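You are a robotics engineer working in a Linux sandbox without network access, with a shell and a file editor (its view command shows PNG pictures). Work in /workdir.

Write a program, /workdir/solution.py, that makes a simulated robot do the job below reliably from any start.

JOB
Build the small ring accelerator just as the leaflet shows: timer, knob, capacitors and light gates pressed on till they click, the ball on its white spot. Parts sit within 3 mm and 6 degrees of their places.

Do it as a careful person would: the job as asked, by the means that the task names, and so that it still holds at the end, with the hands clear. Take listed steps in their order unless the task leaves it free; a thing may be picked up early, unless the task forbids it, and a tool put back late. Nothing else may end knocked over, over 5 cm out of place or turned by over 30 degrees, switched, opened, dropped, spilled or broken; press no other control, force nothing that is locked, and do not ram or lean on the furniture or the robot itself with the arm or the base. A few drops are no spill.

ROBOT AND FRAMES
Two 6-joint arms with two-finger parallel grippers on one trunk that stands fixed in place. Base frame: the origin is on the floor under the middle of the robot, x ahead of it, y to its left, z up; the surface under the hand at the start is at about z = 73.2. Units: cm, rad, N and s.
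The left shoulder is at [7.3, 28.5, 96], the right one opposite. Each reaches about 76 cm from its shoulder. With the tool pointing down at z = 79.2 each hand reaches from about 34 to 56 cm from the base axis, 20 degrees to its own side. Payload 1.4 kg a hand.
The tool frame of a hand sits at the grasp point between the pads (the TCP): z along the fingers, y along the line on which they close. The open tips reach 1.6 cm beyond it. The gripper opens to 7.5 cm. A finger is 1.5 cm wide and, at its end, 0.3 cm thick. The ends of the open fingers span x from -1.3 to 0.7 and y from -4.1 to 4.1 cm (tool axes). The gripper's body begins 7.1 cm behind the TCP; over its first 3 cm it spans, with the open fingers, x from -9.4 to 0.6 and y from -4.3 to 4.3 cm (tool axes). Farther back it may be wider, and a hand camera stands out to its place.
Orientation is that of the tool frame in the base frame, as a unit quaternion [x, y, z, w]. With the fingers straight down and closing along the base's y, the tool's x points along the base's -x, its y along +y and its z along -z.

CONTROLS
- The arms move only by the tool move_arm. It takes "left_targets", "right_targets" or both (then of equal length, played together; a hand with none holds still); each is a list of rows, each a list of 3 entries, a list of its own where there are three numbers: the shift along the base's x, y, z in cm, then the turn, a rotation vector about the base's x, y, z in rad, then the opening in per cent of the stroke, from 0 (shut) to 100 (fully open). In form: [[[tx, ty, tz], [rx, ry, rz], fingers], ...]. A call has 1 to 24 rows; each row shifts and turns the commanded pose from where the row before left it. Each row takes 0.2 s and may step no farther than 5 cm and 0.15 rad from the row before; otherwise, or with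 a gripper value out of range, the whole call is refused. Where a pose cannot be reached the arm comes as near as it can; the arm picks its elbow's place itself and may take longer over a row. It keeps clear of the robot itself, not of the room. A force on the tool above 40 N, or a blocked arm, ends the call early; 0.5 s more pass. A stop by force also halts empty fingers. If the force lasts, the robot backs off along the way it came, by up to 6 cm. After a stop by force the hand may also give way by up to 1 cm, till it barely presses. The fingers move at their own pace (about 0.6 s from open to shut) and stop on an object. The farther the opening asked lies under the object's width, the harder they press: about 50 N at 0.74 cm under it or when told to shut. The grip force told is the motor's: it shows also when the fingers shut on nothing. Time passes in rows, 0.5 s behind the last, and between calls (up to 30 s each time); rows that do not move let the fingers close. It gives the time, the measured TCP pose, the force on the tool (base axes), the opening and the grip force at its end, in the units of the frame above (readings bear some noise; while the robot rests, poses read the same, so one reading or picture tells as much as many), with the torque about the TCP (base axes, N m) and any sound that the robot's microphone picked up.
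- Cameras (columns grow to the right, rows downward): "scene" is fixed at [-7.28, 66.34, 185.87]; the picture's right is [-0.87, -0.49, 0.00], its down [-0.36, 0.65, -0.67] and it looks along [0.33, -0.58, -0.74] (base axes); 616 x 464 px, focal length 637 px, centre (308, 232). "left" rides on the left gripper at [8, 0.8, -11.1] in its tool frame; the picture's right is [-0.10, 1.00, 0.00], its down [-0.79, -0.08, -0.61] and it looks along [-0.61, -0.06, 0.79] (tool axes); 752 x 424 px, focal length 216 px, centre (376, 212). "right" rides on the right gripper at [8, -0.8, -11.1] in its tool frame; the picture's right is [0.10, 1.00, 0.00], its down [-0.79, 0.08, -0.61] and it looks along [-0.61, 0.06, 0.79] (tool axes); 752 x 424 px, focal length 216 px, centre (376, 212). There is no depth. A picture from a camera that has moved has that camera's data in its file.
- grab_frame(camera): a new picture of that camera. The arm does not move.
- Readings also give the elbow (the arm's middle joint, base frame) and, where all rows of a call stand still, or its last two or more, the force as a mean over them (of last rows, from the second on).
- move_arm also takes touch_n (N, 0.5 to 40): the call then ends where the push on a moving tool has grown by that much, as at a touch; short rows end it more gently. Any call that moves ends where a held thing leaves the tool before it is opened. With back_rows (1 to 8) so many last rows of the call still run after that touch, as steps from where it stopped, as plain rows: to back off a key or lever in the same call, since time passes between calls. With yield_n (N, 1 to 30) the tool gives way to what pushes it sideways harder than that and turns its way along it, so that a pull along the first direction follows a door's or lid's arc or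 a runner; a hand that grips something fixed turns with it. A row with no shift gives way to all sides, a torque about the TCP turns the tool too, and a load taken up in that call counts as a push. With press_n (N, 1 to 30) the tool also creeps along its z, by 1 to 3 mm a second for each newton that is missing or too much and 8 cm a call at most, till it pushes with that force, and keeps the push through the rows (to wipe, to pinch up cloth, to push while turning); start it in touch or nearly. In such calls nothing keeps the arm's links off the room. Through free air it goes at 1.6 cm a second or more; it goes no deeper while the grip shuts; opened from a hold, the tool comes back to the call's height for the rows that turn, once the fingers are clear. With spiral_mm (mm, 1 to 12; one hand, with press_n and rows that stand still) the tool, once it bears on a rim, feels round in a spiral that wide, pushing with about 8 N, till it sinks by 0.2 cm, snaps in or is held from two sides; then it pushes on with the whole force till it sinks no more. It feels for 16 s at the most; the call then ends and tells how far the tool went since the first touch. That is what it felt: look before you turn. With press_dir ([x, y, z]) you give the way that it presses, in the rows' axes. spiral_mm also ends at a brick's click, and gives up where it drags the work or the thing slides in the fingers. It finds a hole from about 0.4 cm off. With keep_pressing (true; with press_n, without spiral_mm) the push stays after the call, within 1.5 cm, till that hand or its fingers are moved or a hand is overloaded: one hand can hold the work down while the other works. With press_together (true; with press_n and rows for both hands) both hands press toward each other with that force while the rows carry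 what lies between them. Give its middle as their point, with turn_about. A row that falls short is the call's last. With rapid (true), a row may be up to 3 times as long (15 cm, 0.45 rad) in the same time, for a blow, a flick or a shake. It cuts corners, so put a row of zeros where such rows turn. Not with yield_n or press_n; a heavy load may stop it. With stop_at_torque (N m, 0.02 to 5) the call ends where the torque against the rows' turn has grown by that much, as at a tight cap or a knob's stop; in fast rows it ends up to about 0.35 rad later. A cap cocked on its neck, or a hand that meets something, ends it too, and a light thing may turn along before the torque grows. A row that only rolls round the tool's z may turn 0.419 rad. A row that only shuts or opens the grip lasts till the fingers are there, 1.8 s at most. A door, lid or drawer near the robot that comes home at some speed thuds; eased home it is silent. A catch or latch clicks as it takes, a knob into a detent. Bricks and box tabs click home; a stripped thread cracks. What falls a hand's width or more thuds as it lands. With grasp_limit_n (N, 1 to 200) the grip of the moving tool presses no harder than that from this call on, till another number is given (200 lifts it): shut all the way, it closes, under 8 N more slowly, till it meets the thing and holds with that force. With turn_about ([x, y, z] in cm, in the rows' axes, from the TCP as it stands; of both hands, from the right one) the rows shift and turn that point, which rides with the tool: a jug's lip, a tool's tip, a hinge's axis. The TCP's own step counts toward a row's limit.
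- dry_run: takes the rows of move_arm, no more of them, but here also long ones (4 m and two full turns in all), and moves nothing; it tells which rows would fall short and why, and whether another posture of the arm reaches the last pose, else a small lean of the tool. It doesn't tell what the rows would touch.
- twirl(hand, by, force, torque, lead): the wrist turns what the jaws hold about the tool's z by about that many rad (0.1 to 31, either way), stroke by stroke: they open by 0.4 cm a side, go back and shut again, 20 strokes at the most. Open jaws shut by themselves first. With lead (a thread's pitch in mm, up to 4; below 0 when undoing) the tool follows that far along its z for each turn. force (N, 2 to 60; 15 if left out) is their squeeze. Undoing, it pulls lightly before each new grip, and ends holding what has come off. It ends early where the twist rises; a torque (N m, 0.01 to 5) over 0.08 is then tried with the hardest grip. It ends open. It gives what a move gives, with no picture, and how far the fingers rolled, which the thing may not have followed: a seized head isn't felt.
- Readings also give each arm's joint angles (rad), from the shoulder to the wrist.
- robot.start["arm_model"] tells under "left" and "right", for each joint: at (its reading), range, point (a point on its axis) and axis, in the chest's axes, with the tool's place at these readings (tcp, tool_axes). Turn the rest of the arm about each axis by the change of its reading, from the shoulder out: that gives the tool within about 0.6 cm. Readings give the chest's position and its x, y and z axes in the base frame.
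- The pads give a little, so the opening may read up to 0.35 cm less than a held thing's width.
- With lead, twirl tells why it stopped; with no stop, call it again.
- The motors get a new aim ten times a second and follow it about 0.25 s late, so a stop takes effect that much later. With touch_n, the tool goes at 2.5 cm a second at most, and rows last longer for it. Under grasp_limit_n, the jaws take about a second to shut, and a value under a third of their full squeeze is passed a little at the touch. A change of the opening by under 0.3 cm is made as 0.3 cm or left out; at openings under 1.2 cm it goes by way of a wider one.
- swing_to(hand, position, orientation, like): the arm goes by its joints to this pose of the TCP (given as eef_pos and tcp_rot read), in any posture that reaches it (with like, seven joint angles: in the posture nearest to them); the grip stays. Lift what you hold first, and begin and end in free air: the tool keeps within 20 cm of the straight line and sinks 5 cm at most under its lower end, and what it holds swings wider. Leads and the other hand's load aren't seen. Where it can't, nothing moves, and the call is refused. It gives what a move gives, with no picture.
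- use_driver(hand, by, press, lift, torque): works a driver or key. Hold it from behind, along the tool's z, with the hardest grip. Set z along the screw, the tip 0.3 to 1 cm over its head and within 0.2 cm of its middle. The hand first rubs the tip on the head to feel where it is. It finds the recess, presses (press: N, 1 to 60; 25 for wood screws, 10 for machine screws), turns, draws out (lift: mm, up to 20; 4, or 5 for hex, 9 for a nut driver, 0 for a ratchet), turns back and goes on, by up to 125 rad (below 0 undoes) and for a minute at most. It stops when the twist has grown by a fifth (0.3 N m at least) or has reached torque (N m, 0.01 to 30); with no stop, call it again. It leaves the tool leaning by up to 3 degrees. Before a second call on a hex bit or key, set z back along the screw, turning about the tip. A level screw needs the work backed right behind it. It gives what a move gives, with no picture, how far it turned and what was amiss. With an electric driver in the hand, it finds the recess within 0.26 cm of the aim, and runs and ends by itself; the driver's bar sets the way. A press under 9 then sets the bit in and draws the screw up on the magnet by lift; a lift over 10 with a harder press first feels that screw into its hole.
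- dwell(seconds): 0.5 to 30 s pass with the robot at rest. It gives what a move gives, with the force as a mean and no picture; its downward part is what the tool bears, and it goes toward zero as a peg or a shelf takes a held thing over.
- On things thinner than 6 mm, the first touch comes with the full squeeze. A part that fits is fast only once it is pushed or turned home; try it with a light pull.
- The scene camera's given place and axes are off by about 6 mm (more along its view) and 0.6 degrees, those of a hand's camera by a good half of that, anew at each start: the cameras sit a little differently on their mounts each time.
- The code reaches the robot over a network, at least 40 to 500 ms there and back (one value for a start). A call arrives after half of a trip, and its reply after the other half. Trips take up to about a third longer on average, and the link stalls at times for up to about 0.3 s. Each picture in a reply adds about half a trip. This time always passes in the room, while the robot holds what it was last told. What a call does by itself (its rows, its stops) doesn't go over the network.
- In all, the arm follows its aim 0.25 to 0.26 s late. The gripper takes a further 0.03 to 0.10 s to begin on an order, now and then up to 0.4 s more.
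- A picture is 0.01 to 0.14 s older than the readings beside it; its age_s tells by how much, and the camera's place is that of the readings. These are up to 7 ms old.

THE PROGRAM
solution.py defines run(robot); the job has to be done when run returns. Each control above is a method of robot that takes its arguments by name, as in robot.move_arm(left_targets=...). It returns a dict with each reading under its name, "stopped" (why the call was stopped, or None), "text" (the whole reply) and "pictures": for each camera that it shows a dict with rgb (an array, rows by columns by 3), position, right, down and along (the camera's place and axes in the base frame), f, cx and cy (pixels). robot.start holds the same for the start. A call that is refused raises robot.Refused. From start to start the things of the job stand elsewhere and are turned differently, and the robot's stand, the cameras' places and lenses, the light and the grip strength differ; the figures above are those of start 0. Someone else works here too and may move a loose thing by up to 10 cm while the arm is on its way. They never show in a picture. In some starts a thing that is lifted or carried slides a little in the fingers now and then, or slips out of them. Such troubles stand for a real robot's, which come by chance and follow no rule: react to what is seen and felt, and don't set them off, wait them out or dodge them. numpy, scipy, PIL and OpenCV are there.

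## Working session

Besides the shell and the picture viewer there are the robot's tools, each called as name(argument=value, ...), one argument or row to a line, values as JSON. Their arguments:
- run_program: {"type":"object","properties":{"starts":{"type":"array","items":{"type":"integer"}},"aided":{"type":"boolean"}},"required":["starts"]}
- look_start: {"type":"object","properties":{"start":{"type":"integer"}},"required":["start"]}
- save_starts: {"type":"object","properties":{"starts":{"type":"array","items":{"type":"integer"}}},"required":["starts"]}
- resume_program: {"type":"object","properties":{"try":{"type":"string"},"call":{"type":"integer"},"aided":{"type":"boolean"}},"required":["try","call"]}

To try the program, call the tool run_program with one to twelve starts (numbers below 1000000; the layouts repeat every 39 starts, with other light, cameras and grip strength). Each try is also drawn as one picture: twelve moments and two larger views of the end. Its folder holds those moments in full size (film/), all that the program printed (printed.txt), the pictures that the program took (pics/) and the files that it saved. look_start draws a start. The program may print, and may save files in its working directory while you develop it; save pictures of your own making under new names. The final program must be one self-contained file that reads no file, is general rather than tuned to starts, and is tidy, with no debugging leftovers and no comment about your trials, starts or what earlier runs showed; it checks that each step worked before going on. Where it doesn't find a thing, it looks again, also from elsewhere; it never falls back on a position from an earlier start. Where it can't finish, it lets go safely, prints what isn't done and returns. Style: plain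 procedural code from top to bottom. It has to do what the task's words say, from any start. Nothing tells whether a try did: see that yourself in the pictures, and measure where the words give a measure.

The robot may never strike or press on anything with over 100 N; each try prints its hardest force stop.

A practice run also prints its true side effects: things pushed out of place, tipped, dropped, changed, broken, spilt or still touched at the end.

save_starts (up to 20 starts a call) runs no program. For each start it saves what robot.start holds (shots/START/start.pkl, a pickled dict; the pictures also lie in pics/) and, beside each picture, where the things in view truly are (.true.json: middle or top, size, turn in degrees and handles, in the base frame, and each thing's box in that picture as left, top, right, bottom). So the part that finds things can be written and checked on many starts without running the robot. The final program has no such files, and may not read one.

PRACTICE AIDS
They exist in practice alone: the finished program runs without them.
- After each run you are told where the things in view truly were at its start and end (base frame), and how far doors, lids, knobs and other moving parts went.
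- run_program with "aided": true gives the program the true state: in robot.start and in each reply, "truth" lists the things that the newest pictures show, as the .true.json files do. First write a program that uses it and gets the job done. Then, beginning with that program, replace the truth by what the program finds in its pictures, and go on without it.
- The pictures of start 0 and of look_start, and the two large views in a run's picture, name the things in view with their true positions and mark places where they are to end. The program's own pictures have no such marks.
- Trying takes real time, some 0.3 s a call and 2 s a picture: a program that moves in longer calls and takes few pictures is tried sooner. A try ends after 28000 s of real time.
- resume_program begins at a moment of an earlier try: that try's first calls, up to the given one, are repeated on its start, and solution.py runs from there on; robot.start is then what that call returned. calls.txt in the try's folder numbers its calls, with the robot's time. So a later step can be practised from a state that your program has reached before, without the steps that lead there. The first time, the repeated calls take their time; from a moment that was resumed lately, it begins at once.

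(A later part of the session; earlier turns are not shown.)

```bash
cd /workdir; cat src/5_move.py
```

```text
# ---------------------------------------------------------------- clearance
# A relief is a height map of all that the arms must keep above.

GRAIN = 0.2
RELIEF_CORNER, RELIEF_SIZE = np.array([-10.0, -115.0]), (550, 1050)
RELIEF_X, RELIEF_Y = np.meshgrid(*[c + GRAIN * (np.arange(n) + 0.5) for c, n in zip(RELIEF_CORNER, RELIEF_SIZE)], indexing="ij")
DOWN = turn("y", PI)
SHELF_EDGE, SHELF_HALF = 16.5, 45.5
ROBOT_BODY = np.select([np.hypot(RELIEF_X - 6, abs(RELIEF_Y) - 30) < 7.5, (RELIEF_X < SHELF_EDGE) & (abs(RELIEF_Y) < SHELF_HALF)],
                       [101, 86.4]).astype(np.float32)


def fixed_relief(ball=None):
    """The table, the robot's own body, and the leaflet and spools or, till they are found, the room where they may be."""
    x, y = RELIEF_X, RELIEF_Y
    if world.mat is None:
        heights = np.where(x > 52, np.minimum(80 + 2.1 * (x - 52), 103), 80)
    else:
        heights = np.where(on_mat(x, y), MAT_TOP, MAT_TOP - MAT_THICKNESS)
        for spool in world.spools:
            heights = np.where(np.hypot(x - spool[0, 3], y - spool[1, 3]) < 10.3, MAT_TOP + 8, heights)
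        back, along, _ = np.moveaxis(carry(inverse(world.leaflet), np.dstack([x, y, 0 * x])), -1, 0)
        if ball is not None:
            # A ball that has rolled against the leaflet shows how far off its foot is at least.
            back -= np.clip((inverse(world.leaflet) @ ball.pose)[0, 3] + 1.4, 0, 2)
        heights = np.where((back > -0.2) & (abs(along) < 21.8), np.minimum(MAT_TOP + 1.5 + 2.3 * back, 103), heights)
    return np.maximum(heights, ROBOT_BODY).astype(np.float32)


def top_of(planes, x, y):
    """The height of a convex solid, given by its planes, over points of the table."""
    a, b, c, d = planes.T
    level = (0.03 - d - x[..., None] * a - y[..., None] * b) / np.where(abs(c) < 1e-6, 1e-6, c)
    top, bottom = np.where(c > -1e-6, level, 1e9).min(-1), np.where(c > -1e-6, -1e9, level).max(-1)
    return np.where(top >= bottom, top - 0.03, 0)


def heights_of(shape, T, x, y):
    back = inverse(T)
    return np.max([top_of(planes @ back, x, y) for planes in shape.planes], 0)


def raise_relief(heights, shape, T):
    back = inverse(T)
    for solid, planes in zip(shape.solids, shape.planes):
        cells = (carry(T, solid)[:, :2] - RELIEF_CORNER) / GRAIN
        area = tuple(slice(max(int(a), 0), max(int(b) + 1, 0)) for a, b in zip(cells.min(0), cells.max(0)))
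        heights[area] = np.maximum(heights[area], top_of(planes @ back, RELIEF_X[area], RELIEF_Y[area]))


def relief(without=None):
    """The relief with the board and all parts that lie about, but for one."""
    heights = fixed_relief(without) if without and without.kind is BALL and without.pose is not None else world.fixed.copy()
    if world.board_known:
        raise_relief(heights, world.built, board_pose())
    for part in world.parts:
        if part is not without and part.pose is not None:
            raise_relief(heights, part.kind.shape, part.pose)
    return heights


def widened(heights, margin):
    cells = round(margin / GRAIN)
    return grown(heights, cells) if cells < 5 else cv2.dilate(heights, np.ones((2 * cells - 1,) * 2))


def headroom(heights, points):
    """How far the lowest of each set of points stays above the relief."""
    i, j = (((points[..., k] - RELIEF_CORNER[k]) / GRAIN).clip(0, RELIEF_SIZE[k] - 1).astype(np.int32) for k in (0, 1))
    ground = np.take(heights.reshape(*heights.shape[:-2], -1), i * RELIEF_SIZE[1] + j, -1, mode="clip")
    return (points[..., 2] - ground).min(-1)


def ring_of(corners, spacing):
    """Points along a closed polygon."""
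    corners = np.array(corners, float)
    return np.concatenate([np.linspace(a, b, int(norm(b - a) / spacing) + 1, endpoint=False)
                           for a, b in zip(corners, np.roll(corners, -1, 0))])


def finger_cloud():
    """Points round a finger, closest along its sloping far edge, which comes lowest when the hand leans."""
    def section(z):
        far = np.interp(-z, (-FINGER_TIP, 1.1, 3.9, 5.2), (-0.73, -2.6, -6.2, -9.6))
        thickness = np.interp(-z, -FINGER_SECTIONS[:, 0], FINGER_SECTIONS[:, 2])
        return [(0.6, 0, z), (0.6, thickness, z), (far, min(thickness, 0.3 + thickness / 2), z), (far, 0, z)]

    rings = [ring_of(section(z), 0.45 + 0.2 * (FINGER_TIP - z))
             for z in (FINGER_TIP, 1.2, 0.8, 0.3, -0.3, -1.1, -2, -3, -3.9, -5.2, -6.2)]
    return np.concatenate(rings + [np.linspace(*section(z)[2:], 3) for z in (-0.7, -1.55, -2.5, -3.45, -4.2, -4.5, -4.85)])


FINGER_CLOUD = finger_cloud()
CUBE = np.array([v for v in itertools.product((-1, 0, 1), repeat=3) if any(v)], float)
PALM_CLOUD = np.concatenate([ring_of(rectangle(-9.5, 0.7, -4.5, 4.5, z), 2) for z in (-6.6, -10.4)]
                            + [cylinder(shift(-4.4, 0, -16), 3.8, 3)])


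def hand_cloud(arm, opening):
    """Points on the fingers, the palm, the camera and its stalk, in the tool's frame."""
    finger = FINGER_CLOUD + [0, opening / 2, 0]
    camera = carry(arm.mount, 1.3 * CUBE - [0, 0, 0.5])
    return np.concatenate([finger, finger * [1, -1, 1], PALM_CLOUD, camera, np.linspace(camera.mean(0), (0, 0, -13), 5)])


def arm_cloud(arm, q):
    """Points round the wrist and the forearm."""
    elbow, pitch, yaw, _ = (frame[..., :3, 3] for frame in true_frames(arm, q))
    bowl = 5 * unit(CUBE[CUBE[:, 2] <= 0])
    return np.concatenate([middle[..., None, :] + bowl for middle in (yaw, pitch, 0.6 * pitch + 0.4 * elbow)], -2)


def travel_room(arm, q, heights):
    """The headroom of the hand, its load and the wrist at these joint readings."""
    cloud = hand_cloud(arm, arm.opening)[::2]
    if arm.load is not None:
        cloud = np.r_[cloud, carry(arm.in_hand, arm.load.kind.shape.points[::4])]
    return np.minimum(headroom(heights, carry(tool_at(arm, q), cloud)), headroom(heights, arm_cloud(arm, q)))


# ---------------------------------------------------------------- moving

def read_arms(reply):
    world.reply = reply
    world.clicked |= any(line.startswith("heard") and ("snap" in line or "click" in line) for line in reply["text"].splitlines())
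    for arm in world.arms:
        arm.q = np.delete(reply[arm.name + "_joint angles"], 2)
        arm.opening = max(reply[arm.name + "_opening"], 0.0)
        arm.force = np.array(reply[arm.name + "_ft_force"])


def tool_now(arm):
    return tool_at(arm, arm.q)


def stated_tool(arm, q):
    return arm.base @ link_frames(arm, q)[3]


def send(arm, steps, **options):
    """Plays steps of shift and turn; tells whether something stopped them."""
    for first in range(0, len(steps), 24):
        rows = [[step[:3].tolist(), step[3:].tolist(), 100 * arm.grip / STROKE] for step in steps[first:first + 24]]
        read_arms(world.robot.move_arm(**{arm.name + "_targets": rows}, **options))
        for step in steps[first:first + 24]:
            arm.aim = moved(arm.aim, step)
        if world.reply["stopped"] or "out of reach" in world.reply["text"]:
            arm.aim = stated_tool(arm, arm.q)
            return True
    return False


def lag(arm):
    """How far the command lies ahead of the tool. The joints are soft, so this grows with any push."""
    return stride(stated_tool(arm, arm.q), arm.aim)


def ease(arm, free_lag):
    """Takes back what the command has gained since the tool last moved freely."""
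    back = free_lag - lag(arm)
    n = int(max(norm(back[:3]) / 0.8, norm(back[3:]) / 0.05)) + 1
    send(arm, [back / n] * n)


def steps_through(arm, path, length=4.5):
    """The steps along a path of joint readings, each short enough for one row."""
    steps = []
    for a, b in zip(path, path[1:]):
        for n in itertools.count(1):
            poses = stated_tool(arm, np.linspace(a, b, n + 1))
            leg = np.array([stride(A, B) for A, B in zip(poses, poses[1:])])
            if norm(leg[:, :3]).max() < length and norm(leg[:, 3:]).max() < 0.145:
                break
        steps += list(leg)
    return steps


def line_to(arm, q, T):
    """The joint readings along the straight line from q to a pose."""
    start = tool_at(arm, q)
    way = stride(start, T)
    n = int(norm(way[:3]) / 4.2) + 1
    return [q, *nearest_joints(arm, np.array([moved(start, way * k / n) for k in range(1, n + 1)]))]


def glide(arm, T, **options):
    """A straight move; tells whether something stopped it."""
    return send(arm, steps_through(arm, line_to(arm, arm.q, T)), **options)


def settle(arm, T, size, tolerance, tries, height_weight=0.3):
    """Corrects the command till friction no longer keeps a thing of this size from its pose, but does not force it there."""
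    first = lag(arm)
    for _ in range(tries):
        way = stride(tool_now(arm), T)
        if norm(way * [1, 1, height_weight, size, size, size]) < tolerance:
            return
        note("   settle", stride(tool_now(arm), T) * [10, 10, 10, 57, 57, 57])
        glide(arm, T)
        if norm((lag(arm) - first)[:3]) > 1.6:
            note("   settle in contact", (lag(arm) - first)[:3])
            ease(arm, first)
            return


def lower(arm, T, floor, step, steer_above=-9.0):
    """Lowers the tool along the vertical through T to a height above it; tells whether something held it first."""
    first = arm.free_lag = lag(arm)
    for _ in range(30):
        now = tool_now(arm)
        height = now[2, 3] - T[2, 3]
        if height < floor + 0.15:
            return False
        note("   lower", stride(now, T) * [10, 10, 10, 57, 57, 57], "lag", (lag(arm) - first)[:3] * 10, arm.force)
        if height > steer_above:
            drop = min(max(step, 0.6 * (height - floor) * (floor >= 0 and arm.q[2] > LEAST_ELBOW + 0.25)), height - floor)
            stopped = glide(arm, shift(z=height - drop) @ T, **({"touch_n": 10} if drop > 1.5 else {}))
        else:
            drop = 2 * step
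            stopped = glide(arm, shift(z=-drop) @ now)
        if stopped:
            raise Trouble("the way down is stopped: " + str(world.reply["stopped"]))
        if now[2, 3] - tool_now(arm)[2, 3] > min(0.8 * drop, 1.5):
            arm.free_lag = lag(arm)
        if arm.free_lag[2] - lag(arm)[2] > (0.85 if arm.force[2] > 1.5 else 1.5) or first[2] - lag(arm)[2] > 2:
            break
    return True


def rise(arm, height):
    """Goes straight up, in short steps at first; tells whether something held the tool back."""
    T, first = tool_now(arm), lag(arm)
    for z in [z for z in (0.5, 1.2) if z < height - 0.3] + [height]:
        glide(arm, shift(z=z) @ T)
        note("   rise", stride(tool_now(arm), T) * [10, 10, 10, 57, 57, 57], "lag", (lag(arm) - first)[:3] * 10, arm.force)
        if lag(arm)[2] - first[2] > 1.1:
            ease(arm, first)
            return True
    return False


def withdraw(arm, least=0.0):
    """Goes straight up till the fingers have room to open fully."""
    hands = np.concatenate([hand_cloud(arm, opening) for opening in np.linspace(arm.opening, STROKE, 3)])
    height = np.clip(0.9 - headroom(widened(relief(), 0.4), carry(tool_now(arm), hands)), least, 7)
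    if height > 0.3 and rise(arm, height):
        set_grip(arm, arm.opening + 1.5)
        rise(arm, height)


def circle(arm, step, radius):
    """Leads the command along a spiral that closes in on where a step ends, rocking it about the vertical."""
    radii, angles = np.linspace(radius, 0.15, 22), np.linspace(0, 5 * PI, 22) + 20 * radius
    spiral = radii[:, None] * np.c_[np.cos(angles), np.sin(angles), np.zeros((22, 3)), 0.06 * np.sin(1.7 * angles)]
    send(arm, np.diff([np.zeros(6), *(step + spiral), step], axis=0))


def set_grip(arm, opening, **options):
    arm.grip = float(np.clip(opening, 0, STROKE))
    send(arm, [np.zeros(6)], **options)


TUCKED = np.array([0.0, 1.55, 1.25, PI / 2, 0.0])
RISES = (0, 1.5, 3, 4.5, 6, 8, 12, 18, 25)


def ways_up(arm, T, heights):
    """The heights above a pose at which the arm is in free air, with its joint readings there."""
    q = nearest_joints(arm, shift(z=RISES) @ T)
    free = (travel_room(arm, q, heights) > 0.9) & (slack(q) > min(slack(q[0]), 0) - 0.1)
    return [(height, joints) for height, joints, usable in zip(RISES, q, free) if usable] or [(0, q[0])]


def route(arm, goal):
    """The lowest free way to a pose: straight up, over by the joints, and straight down."""
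    start, bare = tool_now(arm), relief()
    for heights in (np.maximum(widened(bare, 1.4), MAT_TOP + 4), widened(bare, 0.4)):
        pairs = sorted(itertools.product(ways_up(arm, start, heights), ways_up(arm, goal, heights)), key=lambda p: p[0][0] + p[1][0])
        for tucked, ((first, a), (last, b)) in itertools.product((False, True), pairs):
            over = [a, np.r_[a[0], TUCKED], np.r_[b[0], TUCKED], b] if tucked else [a, b]
            samples = np.concatenate([np.linspace(p, r, 3 + int(25 * abs(r - p).max()))[1:-1] for p, r in zip(over, over[1:])])
            high_ends = [q for q in (a, b) if tool_at(arm, q)[2, 3] > MAT_TOP + 9]
            if travel_room(arm, samples, heights).min() > min([0.8] + [travel_room(arm, q, heights) - 0.2 for q in high_ends]):
                up = line_to(arm, arm.q, shift(z=first) @ start) if first else []
                return [leg for leg in (up, over, line_to(arm, b, goal) if last else []) if leg]
    raise Trouble("no free way leads there")


def travel(arm, goal):
    """Takes the tool to a pose through free air, after parking the other arm."""
    if slack(joints_for(arm, goal)) < 0:
        raise Trouble("a pose lies out of reach")
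    for other in world.arms:
        if other is not arm and not other.parked:
            park(other)
    drive(arm, goal)


def drive(arm, goal):
    arm.parked = False
    steps = []
    for leg in route(arm, goal):
        steps += steps_through(arm, leg) + [np.zeros(6)]
    if send(arm, steps) or norm(stride(tool_now(arm), goal)[:3]) > 2.5:
        raise Trouble("the arm has not arrived: " + str(world.reply["stopped"]))


def park(arm):
    drive(arm, tool_at(arm, np.r_[-0.9, TUCKED]))
    arm.parked = True


# ---------------------------------------------------------------- looking

def wait(seconds):
    read_arms(world.robot.dwell(seconds=seconds))


def snap(arm):
    """A view from the hand's camera, taken when the arm has come to rest."""
    if arm.q[2] < LEAST_ELBOW + 0.08:
        wait(1)
    for _ in range(3):
        picture = world.robot.grab_frame(camera=arm.name)["pictures"][arm.name]
        view = make_view(arm, picture)
        if norm(stride(stated_tool(arm, arm.q) @ arm.stated_mount, camera_of(picture)) * [1, 1, 1, 20, 20, 20]) < 0.5:
            break
        note("  still moving")
        wait(1)
    return view


def viewpoints(arm, target, distance, direction=(0, 0, -1)):
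    """Free tool poses that show the target beside the gripper, each with how poorly it does so."""
    yaw, pitch, aside, away = (grid.ravel() for grid in np.meshgrid(
        np.arange(-180, 180, 15) * DEG, np.arange(10, 125, 12) * DEG, (-0.45, 0, 0.45), distance * np.array([1, 1.25, 1.6, 2])))
    mount = calibration(arm)[1]
    tools = turn("z", yaw) @ turn("y", -pitch) @ DOWN
    rays = unit(np.einsum("nij,nj->ni", (tools @ mount)[:, :3, :3], np.c_[aside, np.full(len(yaw), -0.35), np.ones(len(yaw))]))
    tools[:, :3, 3] = target - away[:, None] * rays - (tools @ mount)[:, :3, 3]
    q = joints_for(arm, tools)
    k = np.flatnonzero((slack(q) > 0.12) & (rays[:, 2] < -0.35))
    if len(k):
        clear = in_sight(target - away[k, None] * rays[k], target) | (world.mat is None)
        k = k[clear & (travel_room(arm, q[k], widened(relief(), 1.4)) > 2)]
    costs = away[k] / distance + 2.5 * (1 - rays[k] @ unit(np.array(direction, float))) + 0.3 * abs(aside[k])
    return tools[k], q[k], costs


def look_at(target, distance, direction=(0, 0, -1), arms=None):
    """A view of the target by whichever hand gives the best one."""
    choices = []
    for arm in arms or world.arms:
        tools, q, costs = viewpoints(arm, target, distance, direction)
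        costs = costs + 0.04 * norm(q - arm.q) + 0.25 * abs(q[:, 5])
        choices += [(costs[k], arm, tools[k]) for k in np.argsort(costs)[:1]]
    if not choices:
        raise Trouble("no camera can be brought there")
    _, arm, T = min(choices, key=lambda choice: choice[0])
    travel(arm, T)
    return snap(arm)


def find_board():
    """Looks over the table from above till the board is found."""
    for x, y in itertools.product((36, 42, 30), (-18, -34, -2, 14)):
        with suppress(Trouble):
            if search_board(look_at(np.array([x, y, BOARD_TOP]), 34, (0.2, 0, -1), [world.arms[y < 0]])):
                world.board_known, world.board_lost = True, False
                return
    raise Trouble("the board is not to be found")


def calibrate(arm, count):
    """Shows the board to one hand camera in postures that differ as much as they can."""
    tools, q, costs = viewpoints(arm, board_pose()[:3, 3], 24)
    good = costs < costs.min() + 0.75
    tools, q, views = tools[good], q[good], []
    used = [q[costs[good].argmin()]]
    for _ in range(count - 1):
        used.append(q[norm((q[:, None] - np.array(used)) * [2, 2, 2, 1, 1, 0.7]).min(1).argmax()])
    for goal in [tool_at(arm, joints) for joints in used[:1] + sorted(used[1:], key=lambda joints: joints[5])]:
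        with suppress(Trouble):
            travel(arm, goal)
            view = snap(arm)
            if (views and track_board(view)) or search_board(view):
                views.append(view)
    if len(views) < 4:
        raise Trouble(f"the {arm.name} arm cannot be calibrated")
    return views


def set_up(robot):
    world.__dict__.clear()
    world.robot, world.parts, world.built, world.arms = robot, [], BARE_BOARD, []
    world.mat, world.upset = None, set()
    world.board_known = world.board_lost = world.clicked = False
    world.fixed = fixed_relief()
    world.state = np.zeros(48)
    world.doubt = np.diag(np.r_[ERROR_SPREAD, ERROR_SPREAD, 1, 1, 1, 1, 1, DEG] ** 2)
    for k, (name, side) in enumerate((("left", -1), ("right", 1))):
        world.arms.append(Record(name=name, side=side, slot=np.arange(21) + 21 * k, base=shift(6, -30 * side, 96),
                                 grip=STROKE, load=None, balance=np.zeros(3, np.float32), parked=False))
    read_arms(robot.start)
    for arm in world.arms:
        picture = robot.start["pictures"][arm.name]
        arm.aim = stated_tool(arm, arm.q)
        arm.mount = arm.stated_mount = inverse(stated_tool(arm, arm.q)) @ camera_of(picture)
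        find_camera_mount(arm, make_view(arm, picture))
```

```bash
cd /workdir; cat dev/off.py dev/x1.py dev/ed.py; ls runs | tail -5; ls runs/026*; grep -a "learn" runs/026*/*start98*/notes.txt | head -40
```

```text
# offline access to logged tries
import sys, pickle, glob, os, numpy as np, cv2
sys.path.insert(0,'/workdir')
import solution as S
from solution import *
S.SHOW.on=False
def rundir(n,start=None): return sorted(glob.glob(f'/workdir/runs/{n:03d}_start{"*" if start is None else start}'))[0]
def log(n,start=None):
    out=[]
    with open(rundir(n,start)+'/log.pkl','rb') as f:
        while True:
            try: out.append(pickle.load(f))
            except EOFError: return out
def decode(p): return {**p,'rgb':cv2.imdecode(p['rgb'],1)}
def boot(L):
    st=dict(L[0]); st['pictures']={c:decode(p) for c,p in st['pictures'].items()}
    set_up(Record(start=st))
def views(L,final=True,only=None):
    """picture number -> view"""
    out={}; n=0; last=[e for e in L if 'state' in e][-1]['state']
    for i,e in enumerate(L[1:],1):
        if e['call']!='grab_frame':
            read_arms(e); continue
        n+=1; c=e['args']['camera']
        if c=='scene' or (only and n not in only): continue
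        world.state=(last if final else e['state']).copy()
        v=make_view(world.arms[c=='right'],decode(e['pictures'][c])); v.truth=e.get('truth'); v.n=n; v.call=i; v.state=world.state; out[n]=v
    return out
def rgb8(v): return (v.light.clip(0,1)**(1/2.2)*255).astype(np.uint8)
def sheet(ims,n,path='/workdir/v/a.png'):
    H=max(i.shape[0] for i in ims);W=max(i.shape[1] for i in ims)
    ims=[np.pad(i,((0,H-i.shape[0]),(0,W-i.shape[1]),(0,0))) for i in ims]
    while len(ims)%n: ims.append(ims[0]*0)
    cv2.imwrite(path,np.vstack([np.hstack(ims[i:i+n]) for i in range(0,len(ims),n)])[:,:,::-1])
def scat(x,y,lim,title='',c=None,n=300):
    im=np.full((n,n,3),255,np.uint8); P=lambda a,b:(int((a-lim[0])/(lim[1]-lim[0])*n),int(n-(b-lim[2])/(lim[3]-lim[2])*n))
    cv2.line(im,P(lim[0],0),P(lim[1],0),(170,)*3); cv2.line(im,P(0,lim[2]),P(0,lim[3]),(170,)*3); cv2.line(im,P(-999,-999),P(999,999),(210,)*3); cv2.rectangle(im,(0,0),(n-1,n-1),(0,0,0))
    for i,(a,b) in enumerate(zip(x,y)): cv2.circle(im,P(a,b),2,[(0,0,220),(220,0,0),(0,160,0),(0,0,0)][0 if c is None else int(c[i])],-1)
    cv2.putText(im,title,(4,14),0,.45,(0,0,0)); return im
from off import *
def at(run,s,pic):
    L=log(run,s); n=0
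    for i,e in enumerate(L):
        if e['call']=='grab_frame':
            n+=1
            if n==pic:
                S.load_world(None,e['world']); read_arms([x for x in L[:i] if x['call']!='grab_frame'][-1]); arm=world.arms[e['args']['camera']=='right']
                return make_view(arm,decode(e['pictures'][arm.name]))
if __name__=='__main__':
  for pic in (159,162,165,168):
    v=at(18,92,pic); p=[p for p in world.parts if p.kind is BALL][0]
    f=recheck(v,p,True); print(pic,f.match,f.score,f.pose[:3,3],p.pose[:3,3])
  for run,s,pic,kind,xy in ((18,91,24,CAPACITOR,(18,-32)),(18,94,37,CAPACITOR,(46,-28)),(18,94,140,CLIP,(66,55)),(18,86,54,BLUE_COIL,(18,-37)),(18,97,111,CLIP,(19,14)),(18,92,159,BALL,(47,-80))):
    at(run,s,pic); p=min([p for p in world.parts if p.kind is kind and p.pose is not None],key=lambda p:norm(p.pose[:2,3]-xy)); p.blame=0
    m=plan_move(p,free_places(kind))
    print(s,kind.name,m and (m.arm.name,m.width,m.play,round(m.cost,1),(p.pose@m.grasp)[:3,2],(p.pose@m.grasp)[:3,0],joints_for(m.arm,p.pose@m.grasp)[2].round(2),m.place is not None))
def sub(f,a,b,n=1):
    f='/workdir/'+f; s=open(f).read(); assert a in s,(f,a); open(f,'w').write(s.replace(a,b) if n==0 else s.replace(a,b,n))
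def between(f,a,b,new):
    """replace from the start of a up to (not including) b"""
    f='/workdir/'+f; s=open(f).read(); i=s.index(a); j=len(s) if b is None else s.index(b,i+1); open(f,'w').write(s[:i]+new+s[j:])
026_start2
026_start30
026_start33
026_start98
026_start99
runs/026_start10:
calls.txt
cp
film
film.png
log.pkl
notes.txt
pics
printed.txt
show
solution.py

runs/026_start108:
calls.txt
cp
film
film.png
log.pkl
notes.txt
pics
printed.txt
show
solution.py

runs/026_start111:
calls.txt
cp
film
film.png
log.pkl
notes.txt
pics
printed.txt
show
solution.py

runs/026_start2:
calls.txt
cp
film
film.png
log.pkl
notes.txt
pics
printed.txt
show
solution.py

runs/026_start30:
calls.txt
cp
film
film.png
log.pkl
notes.txt
pics
printed.txt
show
solution.py

runs/026_start33:
calls.txt
cp
film
film.png
log.pkl
notes.txt
pics
printed.txt
show
solution.py

runs/026_start98:
calls.txt
cp
film
film.png
log.pkl
notes.txt
pics
printed.txt
show
solution.py

runs/026_start99:
calls.txt
cp
film
film.png
log.pkl
notes.txt
pics
printed.txt
show
solution.pygrep: runs/026*/*start98*/notes.txt: No such file or directory
```

```bash
cd /workdir; cat src/6_plan.py
```

```text
# ---------------------------------------------------------------- planning
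# A move takes one part with one grasp either to its place or to a stop on the mat.

MARGINS = np.array([(0.2, np.inf), (0.4, 1.5), (0.8, 0.5), (1.6, 0.2)])
STOP_COST = 3.0
PLAY = {"take": 1.0, "fetch": 2.2, "stop": 1.0, "place": 0.6}
# To fetch a far part the jaws may meet it askew; it turns to lie flat between them.
SKEWS = [(shift(z=1) @ turn("z", roll * DEG) @ turn("x", lean * DEG) @ shift(z=-1), 1 + np.hypot(roll, lean) / 8)
         for roll in (-24, -12, 0, 12, 24) for lean in (-24, -12, 0, 12, 24) if 0 < np.hypot(roll, lean) < 30]


def relief_levels(part):
    heights = relief(part)
    return np.array([widened(heights, margin) for margin in MARGINS[:, 0]])


def opened_hands(arm, openings):
    shut = hand_cloud(arm, 0)
    return shut + np.minimum(openings, STROKE)[:, None, None] * (hand_cloud(arm, 1) - shut)


def posture_costs(arm, kind, tools, q, purpose):
    """Joints near their limits, a straight elbow and leaning tools are poor; at a place, so is a slanting view."""
    costs = 8 * (0.16 - slack(q)).clip(0)
    costs += (6 if purpose == "place" else 1.5) * (0.9 - q[:, 2]).clip(0) + 12 * (0.68 - q[:, 2]).clip(0)
    if purpose != "place":
        return costs + 0.4 * np.arccos(-tools[:, 2, 2].clip(-1, 1)) ** 2
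    lean = np.arccos(-tools[:, 2, 2].clip(-1, 1))
    slant = np.arccos(tools[:, 2, :3] @ unit(arm.mount[:3, 3]))
    if kind is BALL:
        # The fingers are to close along the track, so that they keep the ball from rolling when it is let go.
        costs = costs + 12 * (tools[:, :3, 1] @ board_pose()[:3, 1]) ** 2
    return costs + (lean / (0.3 if kind.clicks else 0.5)) ** 2 + 1.5 * slant ** 2


def blind_costs(arm, kind, T, tools):
    """The robot's own shelf may hide a part from the hand's camera, at the grasp or above it."""
    eyes, middle = (tools @ arm.mount)[:, :3, 3], middle_of(kind, T)
    return sum(5.0 * ~in_sight(eyes + [-0.5, 0, up], middle - [back, 0, 0]) for up in (0, 5) for back in (0, min(kind.radius, 2)))


def viable_grasps(kind, T, purpose, skew=np.eye(4)):
    """The twins and grasps that come from above and clear both the part itself and its ground."""
    own = np.full(RELIEF_SIZE, MAT_TOP - 0.4, np.float32)
    raise_relief(own, kind.shape, T)
    tools = (T @ kind.twins)[:, None] @ (kind.tools @ skew)
    twin, grasp = np.nonzero((tools[..., 2, 2] < -0.45) & (abs(tools[..., 2, 1]) < 0.3))
    free = headroom(own, carry(tools[twin, grasp], opened_hands(world.arms[0], kind.widths[grasp] + PLAY[purpose]))) > 0
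    return twin[free], grasp[free]


def grasp_costs(kind, T, levels, purpose, skew=np.eye(4), viable=None):
    """For each arm and grasp: its cost on a part with pose T, and on which twin of that pose."""
    twin, grasp = viable or viable_grasps(kind, T, purpose, skew)
    tools = (T @ kind.twins)[twin] @ kind.tools[grasp] @ skew
    costs = np.full((2, len(kind.twins), len(kind.tools)), np.inf)
    for arm, table in zip(world.arms, costs):
        q, raised = joints_for(arm, np.array([tools, shift(z=2 + kind.engage) @ tools]))
        k = np.flatnonzero((slack(q) > 0.04) & (slack(raised) > 0.03))
        if len(k):
            hands = opened_hands(arm, kind.widths[grasp[k]] + PLAY[purpose])
            rooms = headroom(levels, carry(tools[k], hands))
            cost = posture_costs(arm, kind, tools[k], q[k], purpose)
            if T[0, 3] < SHELF_EDGE + 14:
                rooms = np.minimum(rooms, 10 * headroom(ROBOT_BODY, carry(stated_tool(arm, q[k]), hands)))
                cost += blind_costs(arm, kind, T, tools[k])
            if purpose != "place":
                eyes = (tools[k] @ arm.mount)[:, :3, 3]
                cost += sum(2.0 * ~in_sight(eyes + [0, 0, up], middle_of(kind, T), levels[0]) for up in (0, 5))
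            cost += 3 * (0.4 - rooms[0]).clip(0)
            cost += np.where(rooms < 0.12, MARGINS[:, 1:], 0).sum(0)
            table[twin[k], grasp[k]] = np.where(headroom(levels[-1], arm_cloud(arm, q[k])) > 0.5, cost, np.inf)
    return costs.min(1), costs.argmin(1)


def stops_for(kind, rest, levels):
    """Poses in which a part can be set down on free bits of the mat."""
    free = (levels[0] < MAT_TOP + 0.05) & on_mat(RELIEF_X, RELIEF_Y, 0.5)
    room = cv2.distanceTransform(free.astype(np.uint8), cv2.DIST_L2, 5) * GRAIN
    stops, points = [], kind.shape.points[::2]
    for arms in (world.arms, world.arms[1:]):
        away = np.max([abs(np.hypot(RELIEF_X - arm.base[0, 3], RELIEF_Y - arm.base[1, 3]) - 36) for arm in arms], 0)
        merit = np.where(room > 2.5, np.minimum(room, kind.radius + 5) - 0.3 * (away - 4).clip(0), -np.inf)
        for _ in range(5):
            cell = np.unravel_index(merit.argmax(), merit.shape)
            if np.isfinite(merit[cell]):
                x, y = RELIEF_X[cell], RELIEF_Y[cell]
                merit[np.hypot(RELIEF_X - x, RELIEF_Y - y) < 4] = -np.inf
                poses = shift(x, y, MAT_TOP) @ turn("z", np.arange(0, 360 / len(kind.twins), 30) * DEG) @ rest
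                clouds = carry(poses, points)
                stops += list(poses[(headroom(levels[2], clouds) > -0.1) & on_mat(clouds[..., 0], clouds[..., 1], 0.3).all(1)])
    return stops


def rests_of(kind):
    """The ways in which a part may be set down; any will do for a kind that has been upset."""
    return kind.rests if kind.name in world.upset else kind.rests[:kind.usual_rests]


def free_places(kind):
    return [place for place in kind.places if all(part.place is not place for part in world.parts)]


def plan_move(part, places):
    """The first move of the cheapest way to bring a part to one of the places or, without any, out of the way."""
    kind, levels = part.kind, relief_levels(part)
    ways = [(*grasp_costs(kind, part.pose, levels, "take"), np.eye(4), 0.0)]
    if (ways[0][0] + kind.costs + part.blame).min() > 3:
        ways += [(*grasp_costs(kind, part.pose, levels, "fetch", skew), skew, cost) for skew, cost in SKEWS]
    offers = np.array([costs + extra for costs, _, _, extra in ways])
    taking = offers.min(0) + kind.costs + part.blame
    if not np.isfinite(taking).any():
        return None
    ends = [board_pose() @ shift(z=0.7 * kind.drop) @ place for place in places]
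    tables = [grasp_costs(kind, T, levels, "place") for T in ends]
    totals = np.array([costs for costs, _ in tables] + [np.full(taking.shape, np.inf)])
    stop_cost = STOP_COST + part.stops
    if (taking + totals).min() > taking.min() + totals.min() + stop_cost + 0.5 or not np.isfinite(totals).any():
        for rest in rests_of(kind):
            viable = viable_grasps(kind, shift(30, 0, MAT_TOP) @ rest, "stop")
            stops = [T for T in stops_for(kind, rest, levels) if places or norm(T[:2, 3] - part.pose[:2, 3]) > 8]
            tables += [grasp_costs(kind, T, levels, "stop", viable=viable) for T in stops]
            ends += stops
        at_stops = np.array([costs for costs, _ in tables[len(places):]]).reshape(-1, *taking.shape)
        direct = totals[:-1]
        onward = np.full(len(at_stops), np.inf if places else 0.0)
        for _ in range(4):
            totals = np.concatenate([direct, at_stops + stop_cost + onward[:, None, None], totals[-1:]])
            onward = np.minimum(onward, (at_stops + kind.costs + totals.min(0)).min((1, 2)))
    end, a, g = np.unravel_index((taking + totals).argmin(), totals.shape)
    if not np.isfinite(taking[a, g] + totals[end, a, g]):
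        return None
    _, twins, skew, askew = ways[offers[:, a, g].argmin()]
    twin_here, twin_there = kind.twins[twins[a, g]], kind.twins[tables[end][1][a, g]]
    return Record(part=part, arm=world.arms[a], index=(a, g), grasp=twin_here @ kind.tools[g], skew=skew,
                  width=kind.widths[g], play=PLAY["fetch" if askew else "take"], twin=twin_there @ inverse(twin_here),
                  place=places[end] if end < len(places) else None, end=ends[end], cost=taking[a, g] + totals[end, a, g])


def blame_for(move):
    """What a move that fails adds to the cost of its grasp and of those like it."""
    kind, (a, g) = move.part.kind, move.index
    unlike = norm(((kind.twins @ kind.tools[g])[:, None] - kind.tools)[..., :3, :].reshape(len(kind.twins), -1, 12)).min(0)
    return np.outer(np.where(np.arange(2) == a, 1, 0.3), np.exp(-unlike ** 2))


def in_the_way(part):
    """The nearest loose part of the kit without which this one could be moved."""
    others = [other for other in world.parts if other is not part and other.pose is not None and other.kind.places]
    for other in sorted(others, key=lambda other: norm(other.pose[:3, 3] - part.pose[:3, 3]))[:4]:
        T, other.pose = other.pose, None
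        move = plan_move(part, free_places(part.kind))
        other.pose = T
        if move is not None:
            return other
    return None


def ways_to_push(part):
    """The free shifts along the table that leave a part easier to grip, with their costs, the best ones first."""
    kind, levels, T = part.kind, relief_levels(part), laid_down(part.kind, part.pose)
    ground = widened(np.where(ROBOT_BODY > 0, MAT_TOP - MAT_THICKNESS, relief(part)).astype(np.float32), 0.2)

    def cost_at(end):
        reach = min(norm((end - arm.base)[:2, 3]) for arm in world.arms)
        from_shelf = np.hypot(end[0, 3] - SHELF_EDGE + 8, max(abs(end[1, 3]) - SHELF_HALF, 0)) - 8
        grasp = min((grasp_costs(kind, end, levels, "take")[0] + kind.costs + part.blame).min(), 15)
        return max(reach - 60, 0) + 3 * max(6 - from_shelf, 0) + 0.15 * (grasp + norm((end - board_pose())[:2, 3]))

    offers, staying = [], cost_at(T)
    for heading, length in itertools.product(np.arange(0, 360, 15) * DEG, (3, 5)):
        way = length * np.array([np.cos(heading), np.sin(heading), 0])
        end = shift(*way) @ T
        room = headroom(ground, carry(shift(*np.outer(way, np.linspace(0.2, 1, 6))) @ T, kind.shape.points[::2])).min()
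        if room > -0.3 and may_lie_at(*middle_of(kind, end)[:2]):
            gain = staying - cost_at(end)
            tried = sum(unit(way) @ unit(other) > 0.8 for other in part.vain_pushes)
            offers += [(2 * (room < -0.1) + 3 * tried - gain, way)] * int(gain > 0.1 * length)
    return sorted(offers, key=lambda offer: offer[0])


def plan_push(part):
    """The arm, the tool pose with the shut fingertips behind the part or else on it, and the shift to push it by."""
    kind, middle = part.kind, middle_of(part.kind, part.pose)
    heights, others = widened(relief(), 0.2), widened(relief(part), 0.4)
    top = carry(part.pose, kind.shape.points)[:, 2].max() - middle[2]
    yaw, lean, roll, behind = (grid.ravel() for grid in np.meshgrid(
        np.arange(0, 360, 15) * DEG, np.array([15, 35, 48, 55, 60]) * DEG, np.arange(0, 360, 30) * DEG,
        np.arange(-2.5, kind.radius + 2, 0.5)))
    turns = turn("z", yaw) @ turn("y", lean) @ DOWN @ turn("z", roll) @ shift(z=0.6 - FINGER_TIP)
    offers = []
    for (way_cost, way), arm in itertools.product(ways_to_push(part)[:20], world.arms):
        hand, tools = hand_cloud(arm, 0), shift(*(middle - np.outer(behind, unit(way))).T) @ turns
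        k = np.flatnonzero(slack(joints_for(arm, tools)) > 0.04)
        lifts = 0.1 - headroom(heights, carry(tools[k], hand[hand[:, 2] > -2.2]))
        tools = shift(z=lifts) @ tools[k]
        q = joints_for(arm, np.array([tools, shift(*way) @ tools, shift(z=1.5) @ tools]))
        costs = way_cost + 4 * lifts.clip(0) + 0.3 * abs(behind[k]) + 3 * (behind[k] < 0.5)
        costs += lean[k] ** 2 + 8 * (0.3 - slack(q).min(0)).clip(0)
        usable = (slack(q).min(0) > 0.04) & (lifts < top + 1) & ((behind[k] > 0) | (lifts > top))
        k = np.argsort(np.where(usable, costs, np.inf))[:min(usable.sum(), 1500)]
        body = hand[hand[:, 2] < -0.5]
        rooms = [headroom(others, carry(shift(*share * way) @ tools[k], body)) for share in (0, 0.5, 1)]
        rooms += [headroom(ROBOT_BODY, carry(stated_tool(arm, q[0, k]), hand)), headroom(others, arm_cloud(arm, q[0, k]))]
        offers += [(costs[i], arm, tools[i], way) for i in k[np.min(rooms, 0) > 0.4][:1]]
    return min(offers, key=lambda offer: offer[0])[1:] if offers else None


def stop_for_load(arm):
    """The best stop for the part as it sits in the hand."""
    kind = Record(**{**vars(arm.load.kind), "tools": inverse(arm.in_hand)[None], "widths": np.array([arm.width])})
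    levels, a, offers = relief_levels(arm.load), int(arm is world.arms[1]), []
    for rest in rests_of(kind):
        viable = viable_grasps(kind, shift(30, 0, MAT_TOP) @ rest, "stop")
        for T in stops_for(kind, rest, levels):
            costs, twins = grasp_costs(kind, T, levels, "stop", viable=viable)
            offers.append((costs[a, 0], T @ kind.twins[twins[a, 0]]))
    cost, T = min(offers, key=lambda offer: offer[0], default=(np.inf, None))
    if not np.isfinite(cost):
        raise Trouble("there is no room to set the part down")
    return T
```

```bash
cd /workdir; grep -a "learn\|board search" runs/026_start98/notes.txt | head -50; cat dev/ba.py | head -60
```

```text
[10s c3 p1] board search 0.63
[10s c3 p1] learn right board 0.84 859 chi 3.8 [ 34.4  -30.2    1.69]
[14s c5 p2] board search 0.58
[14s c5 p2] learn right board 0.77 792 chi 67.1 [ 36.05 -29.35   1.67]
[14s c5 p2] learn right board 0.77 792 chi 3.7 [ 34.08 -28.65   1.73]
[21s c7 p3] board search 0.54
[21s c7 p3] learn right board 0.81 822 chi 79.4 [ 35.22 -28.37   1.53]
[21s c7 p3] learn right board 0.81 822 chi 2.4 [ 35.9  -30.51   1.7 ]
[26s c9 p4] learn right board 0.77 767 chi 15.0 [ 35.61 -30.45   1.69]
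[33s c11 p5] learn right board 0.82 925 chi 198.5 [ 35.11 -30.09   1.66]
[34s c11 p5] board search 0.67
[34s c11 p5] learn right board 0.82 924 chi 198.4 [ 35.11 -30.09   1.66]
[34s c11 p5] learn right board 0.82 924 chi 0.4 [ 33.85 -30.26   1.69]
[39s c13 p6] learn right board 0.8 900 chi 22.2 [ 34.26 -30.32   1.69]
[48s c15 p7] board search 0.59
[48s c15 p7] learn right board 0.8 823 chi 274.0 [ 34.81 -30.16   1.65]
[48s c15 p7] learn right board 0.8 823 chi 1.9 [ 34.61 -28.19   1.69]
[53s c17 p8] learn right board 0.76 773 chi 4.6 [ 34.69 -28.09   1.69]
[72s c21 p9] board search 0.58
[72s c21 p9] learn left board 0.79 803 chi 1.5 [ 35.1  -28.53   1.68]
[78s c23 p10] learn left board 0.76 777 chi 3.1 [ 34.97 -28.55   1.69]
[84s c25 p11] learn left board 0.79 641 chi 1.5 [ 34.98 -28.58   1.69]
[89s c27 p12] learn left board 0.86 600 chi 1.0 [ 34.97 -28.57   1.69]
[94s c29 p13] learn left board 0.8 718 chi 3.0 [ 34.92 -28.54   1.69]
[99s c31 p14] learn left board 0.76 612 chi 4.1 [ 34.94 -28.58   1.69]
[103s c33 p15] learn left board 0.84 916 chi 2.2 [ 34.93 -28.6    1.69]
[108s c35 p16] learn left board 0.83 265 chi 12.4 [ 34.95 -28.61   1.69]
[114s c37 p17] learn left board 0.82 780 chi 4.3 [ 34.95 -28.61   1.69]
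[118s c39 p18] learn left board 0.78 315 chi 3.3 [ 34.95 -28.64   1.69]
[123s c41 p19] learn left board 0.81 200 chi 1.4 [ 34.96 -28.63   1.69]
[134s c44 p20] learn right board 0.8 504 chi 114.6 [ 34.62 -28.83   1.69]
[139s c46 p21] learn right board 0.82 429 chi 227.2 [ 34.74 -28.99   1.68]
[150s c50 p23] learn right mat 0.94 62 chi 0.2 [ 35.84 -29.45   0.  ]
[150s c50 p23] learn right mat 0.94 56 chi 21.7 [ 35.62 -29.65   0.  ]
[150s c50 p23] learn right mat 0.96 92 chi 50.2 [ 35.92 -29.76  -0.  ]
[150s c50 p23] learn right mat 0.96 75 chi 1.5 [ 35.9  -29.78  -0.  ]
[150s c50 p23] learn left mat 0.82 136 chi 56.9 [ 35.79 -29.38   0.  ]
[150s c50 p23] learn left mat 0.93 98 chi 28.8 [ 35.86 -29.32   0.  ]
[150s c50 p23] learn left mat 0.92 112 chi 27.0 [ 35.93 -29.32   0.  ]
[150s c50 p23] learn left mat 0.92 55 chi 43.8 [ 36.02 -29.32   0.  ]
[150s c50 p23] learn right mat 0.94 85 chi 2.1 [ 36.03 -29.31   0.  ]
[150s c50 p23] learn right mat 0.97 60 chi 111.8 [ 36.2  -29.28   0.  ]
[150s c50 p23] learn right mat 0.96 80 chi 92.5 [ 36.17 -29.32   0.  ]
[150s c50 p23] learn right mat 0.9 97 chi 39.8 [ 36.03 -29.38   0.  ]
[150s c50 p23] learn right mat 0.94 100 chi 32.9 [ 36.07 -29.44   0.  ]
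[151s c50 p23] learn right mat 0.99 81 chi 7.9 [ 36.08 -29.45   0.  ]
[151s c50 p23] learn right mat 0.99 55 chi 12.3 [ 36.11 -29.46   0.  ]
[151s c50 p23] learn left mat 0.92 102 chi 6.5 [ 36.12 -29.47   0.  ]
[151s c50 p23] learn left mat 0.84 99 chi 3.5 [ 36.12 -29.46   0.  ]
[151s c50 p23] learn left mat 0.95 115 chi 2.2 [ 36.13 -29.47   0.  ]
import geo
from u import *
from shapes import *
def finger_mask(ps):
    a=np.stack([p['rgb'] for p in ps]).astype(np.float32)
    sat=(a.max(3)-a.min(3))/(a.max(3)+10)
    m=((np.percentile(sat,85,axis=0)<0.2)&(np.percentile(a.mean(3),70,axis=0)<120)).astype(np.uint8)
    m=cv2.morphologyEx(m,cv2.MORPH_OPEN,np.ones((3,3)))
    return cv2.dilate(m,np.ones((9,9)))>0
WIDE=((30,14),(20,8),(12,5),(8,3),(5,2),(3,1),(3,.7))
def multi(M,T,img,K,mask,n=12,sp=.6,sr=.03,prior=None,plan=WIDE[1:],seed=0,others=()):
    rng=np.random.default_rng(seed); best=None
    for i in range(n):
        T0=T if i==0 else T@nudge(np.r_[rng.normal(0,sp,3),rng.normal(0,sr,3)])
        r=fit(M,T0,img,K,prior,others,mask,plan if i%2==0 else plan[1:])
        if best is None or r[1]>best[1]: best=r
    return best
def shape_fit(build,d,free,views,rounds=6,sig=(2,1.5,1,1,.7,.7),prior=None,verbose=True):
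    """views: list of dict(img,K,T,mask,others)"""
    d=dict(d)
    for rd in range(rounds):
        geo.COUNTS=dict(i=0,n=[]); M=build(d); geo.COUNTS['light']=True; Ms=[]
        for f in free:
            geo.COUNTS['i']=0; Ms.append(build({**d,f:d[f]+0.01}))
        geo.COUNTS=None
        s=sig[min(rd,len(sig)-1)]; obs=[]
        for v in views:
            T,K=v['T'],v['K']; k,P,uv,n,ln=visible(M,T,K,v['img'].shape,v.get('others',()),v.get('mask'))
            at,st=find_edges(v['img'],uv,n,M['line'][k],int(2*s+2)); eye=inv(T)[:3,3]
            Js=np.stack([((pixels(K,carry(T,outline_points(m,eye)[k]))-uv)*n).sum(1)/.01 for m in Ms],1)
            obs.append((at,st,M['w'][k]*np.minimum(ln*.2/3,1),jac(K,T,P,n),Js))
        nf=len(free); x=np.zeros(nf+6*len(views))
        for it in range(6):
            H=np.eye(len(x))*1e-3; H[:nf,:nf]+=np.eye(nf)*20; b=-H@x; tot=[]
            for i,(at,st,w0,J,Js) in enumerate(obs):
                idx=np.r_[:nf,nf+6*i:nf+6*i+6]; A=np.c_[Js,J]; r=A@x[idx]; a,q=match(at,st,r,s); w=w0*q
                H[np.ix_(idx,idx)]+=A.T@(A*w[:,None]); b[idx]+=A.T@(w*(a-r)); tot.append((w.sum()/w0.sum(),np.sqrt((w*(a-r)**2).sum()/w.sum())))
                if prior is not None: H[np.ix_(idx[nf:],idx[nf:])]+=prior; b[idx[nf:]]-=prior@x[idx[nf:]]
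            x+=np.linalg.solve(H,b)
        for f,dx in zip(free,x): d[f]+=dx
        for i,v in enumerate(views): v['T']=v['T']@nudge(x[nf+6*i:nf+6*i+6]); v['score']=tot[i][0]
    if verbose:
        sd=np.sqrt(np.diag(np.linalg.inv(H)))*.4
        print(' '.join(f'{f}={d[f]:.3f}({s*1000:.0f})' for f,s in zip(free,sd))); print('score',np.array(tot)[:,0].round(2),'rms',np.mean(np.array(tot)[:,1]).round(3))
    return d
```

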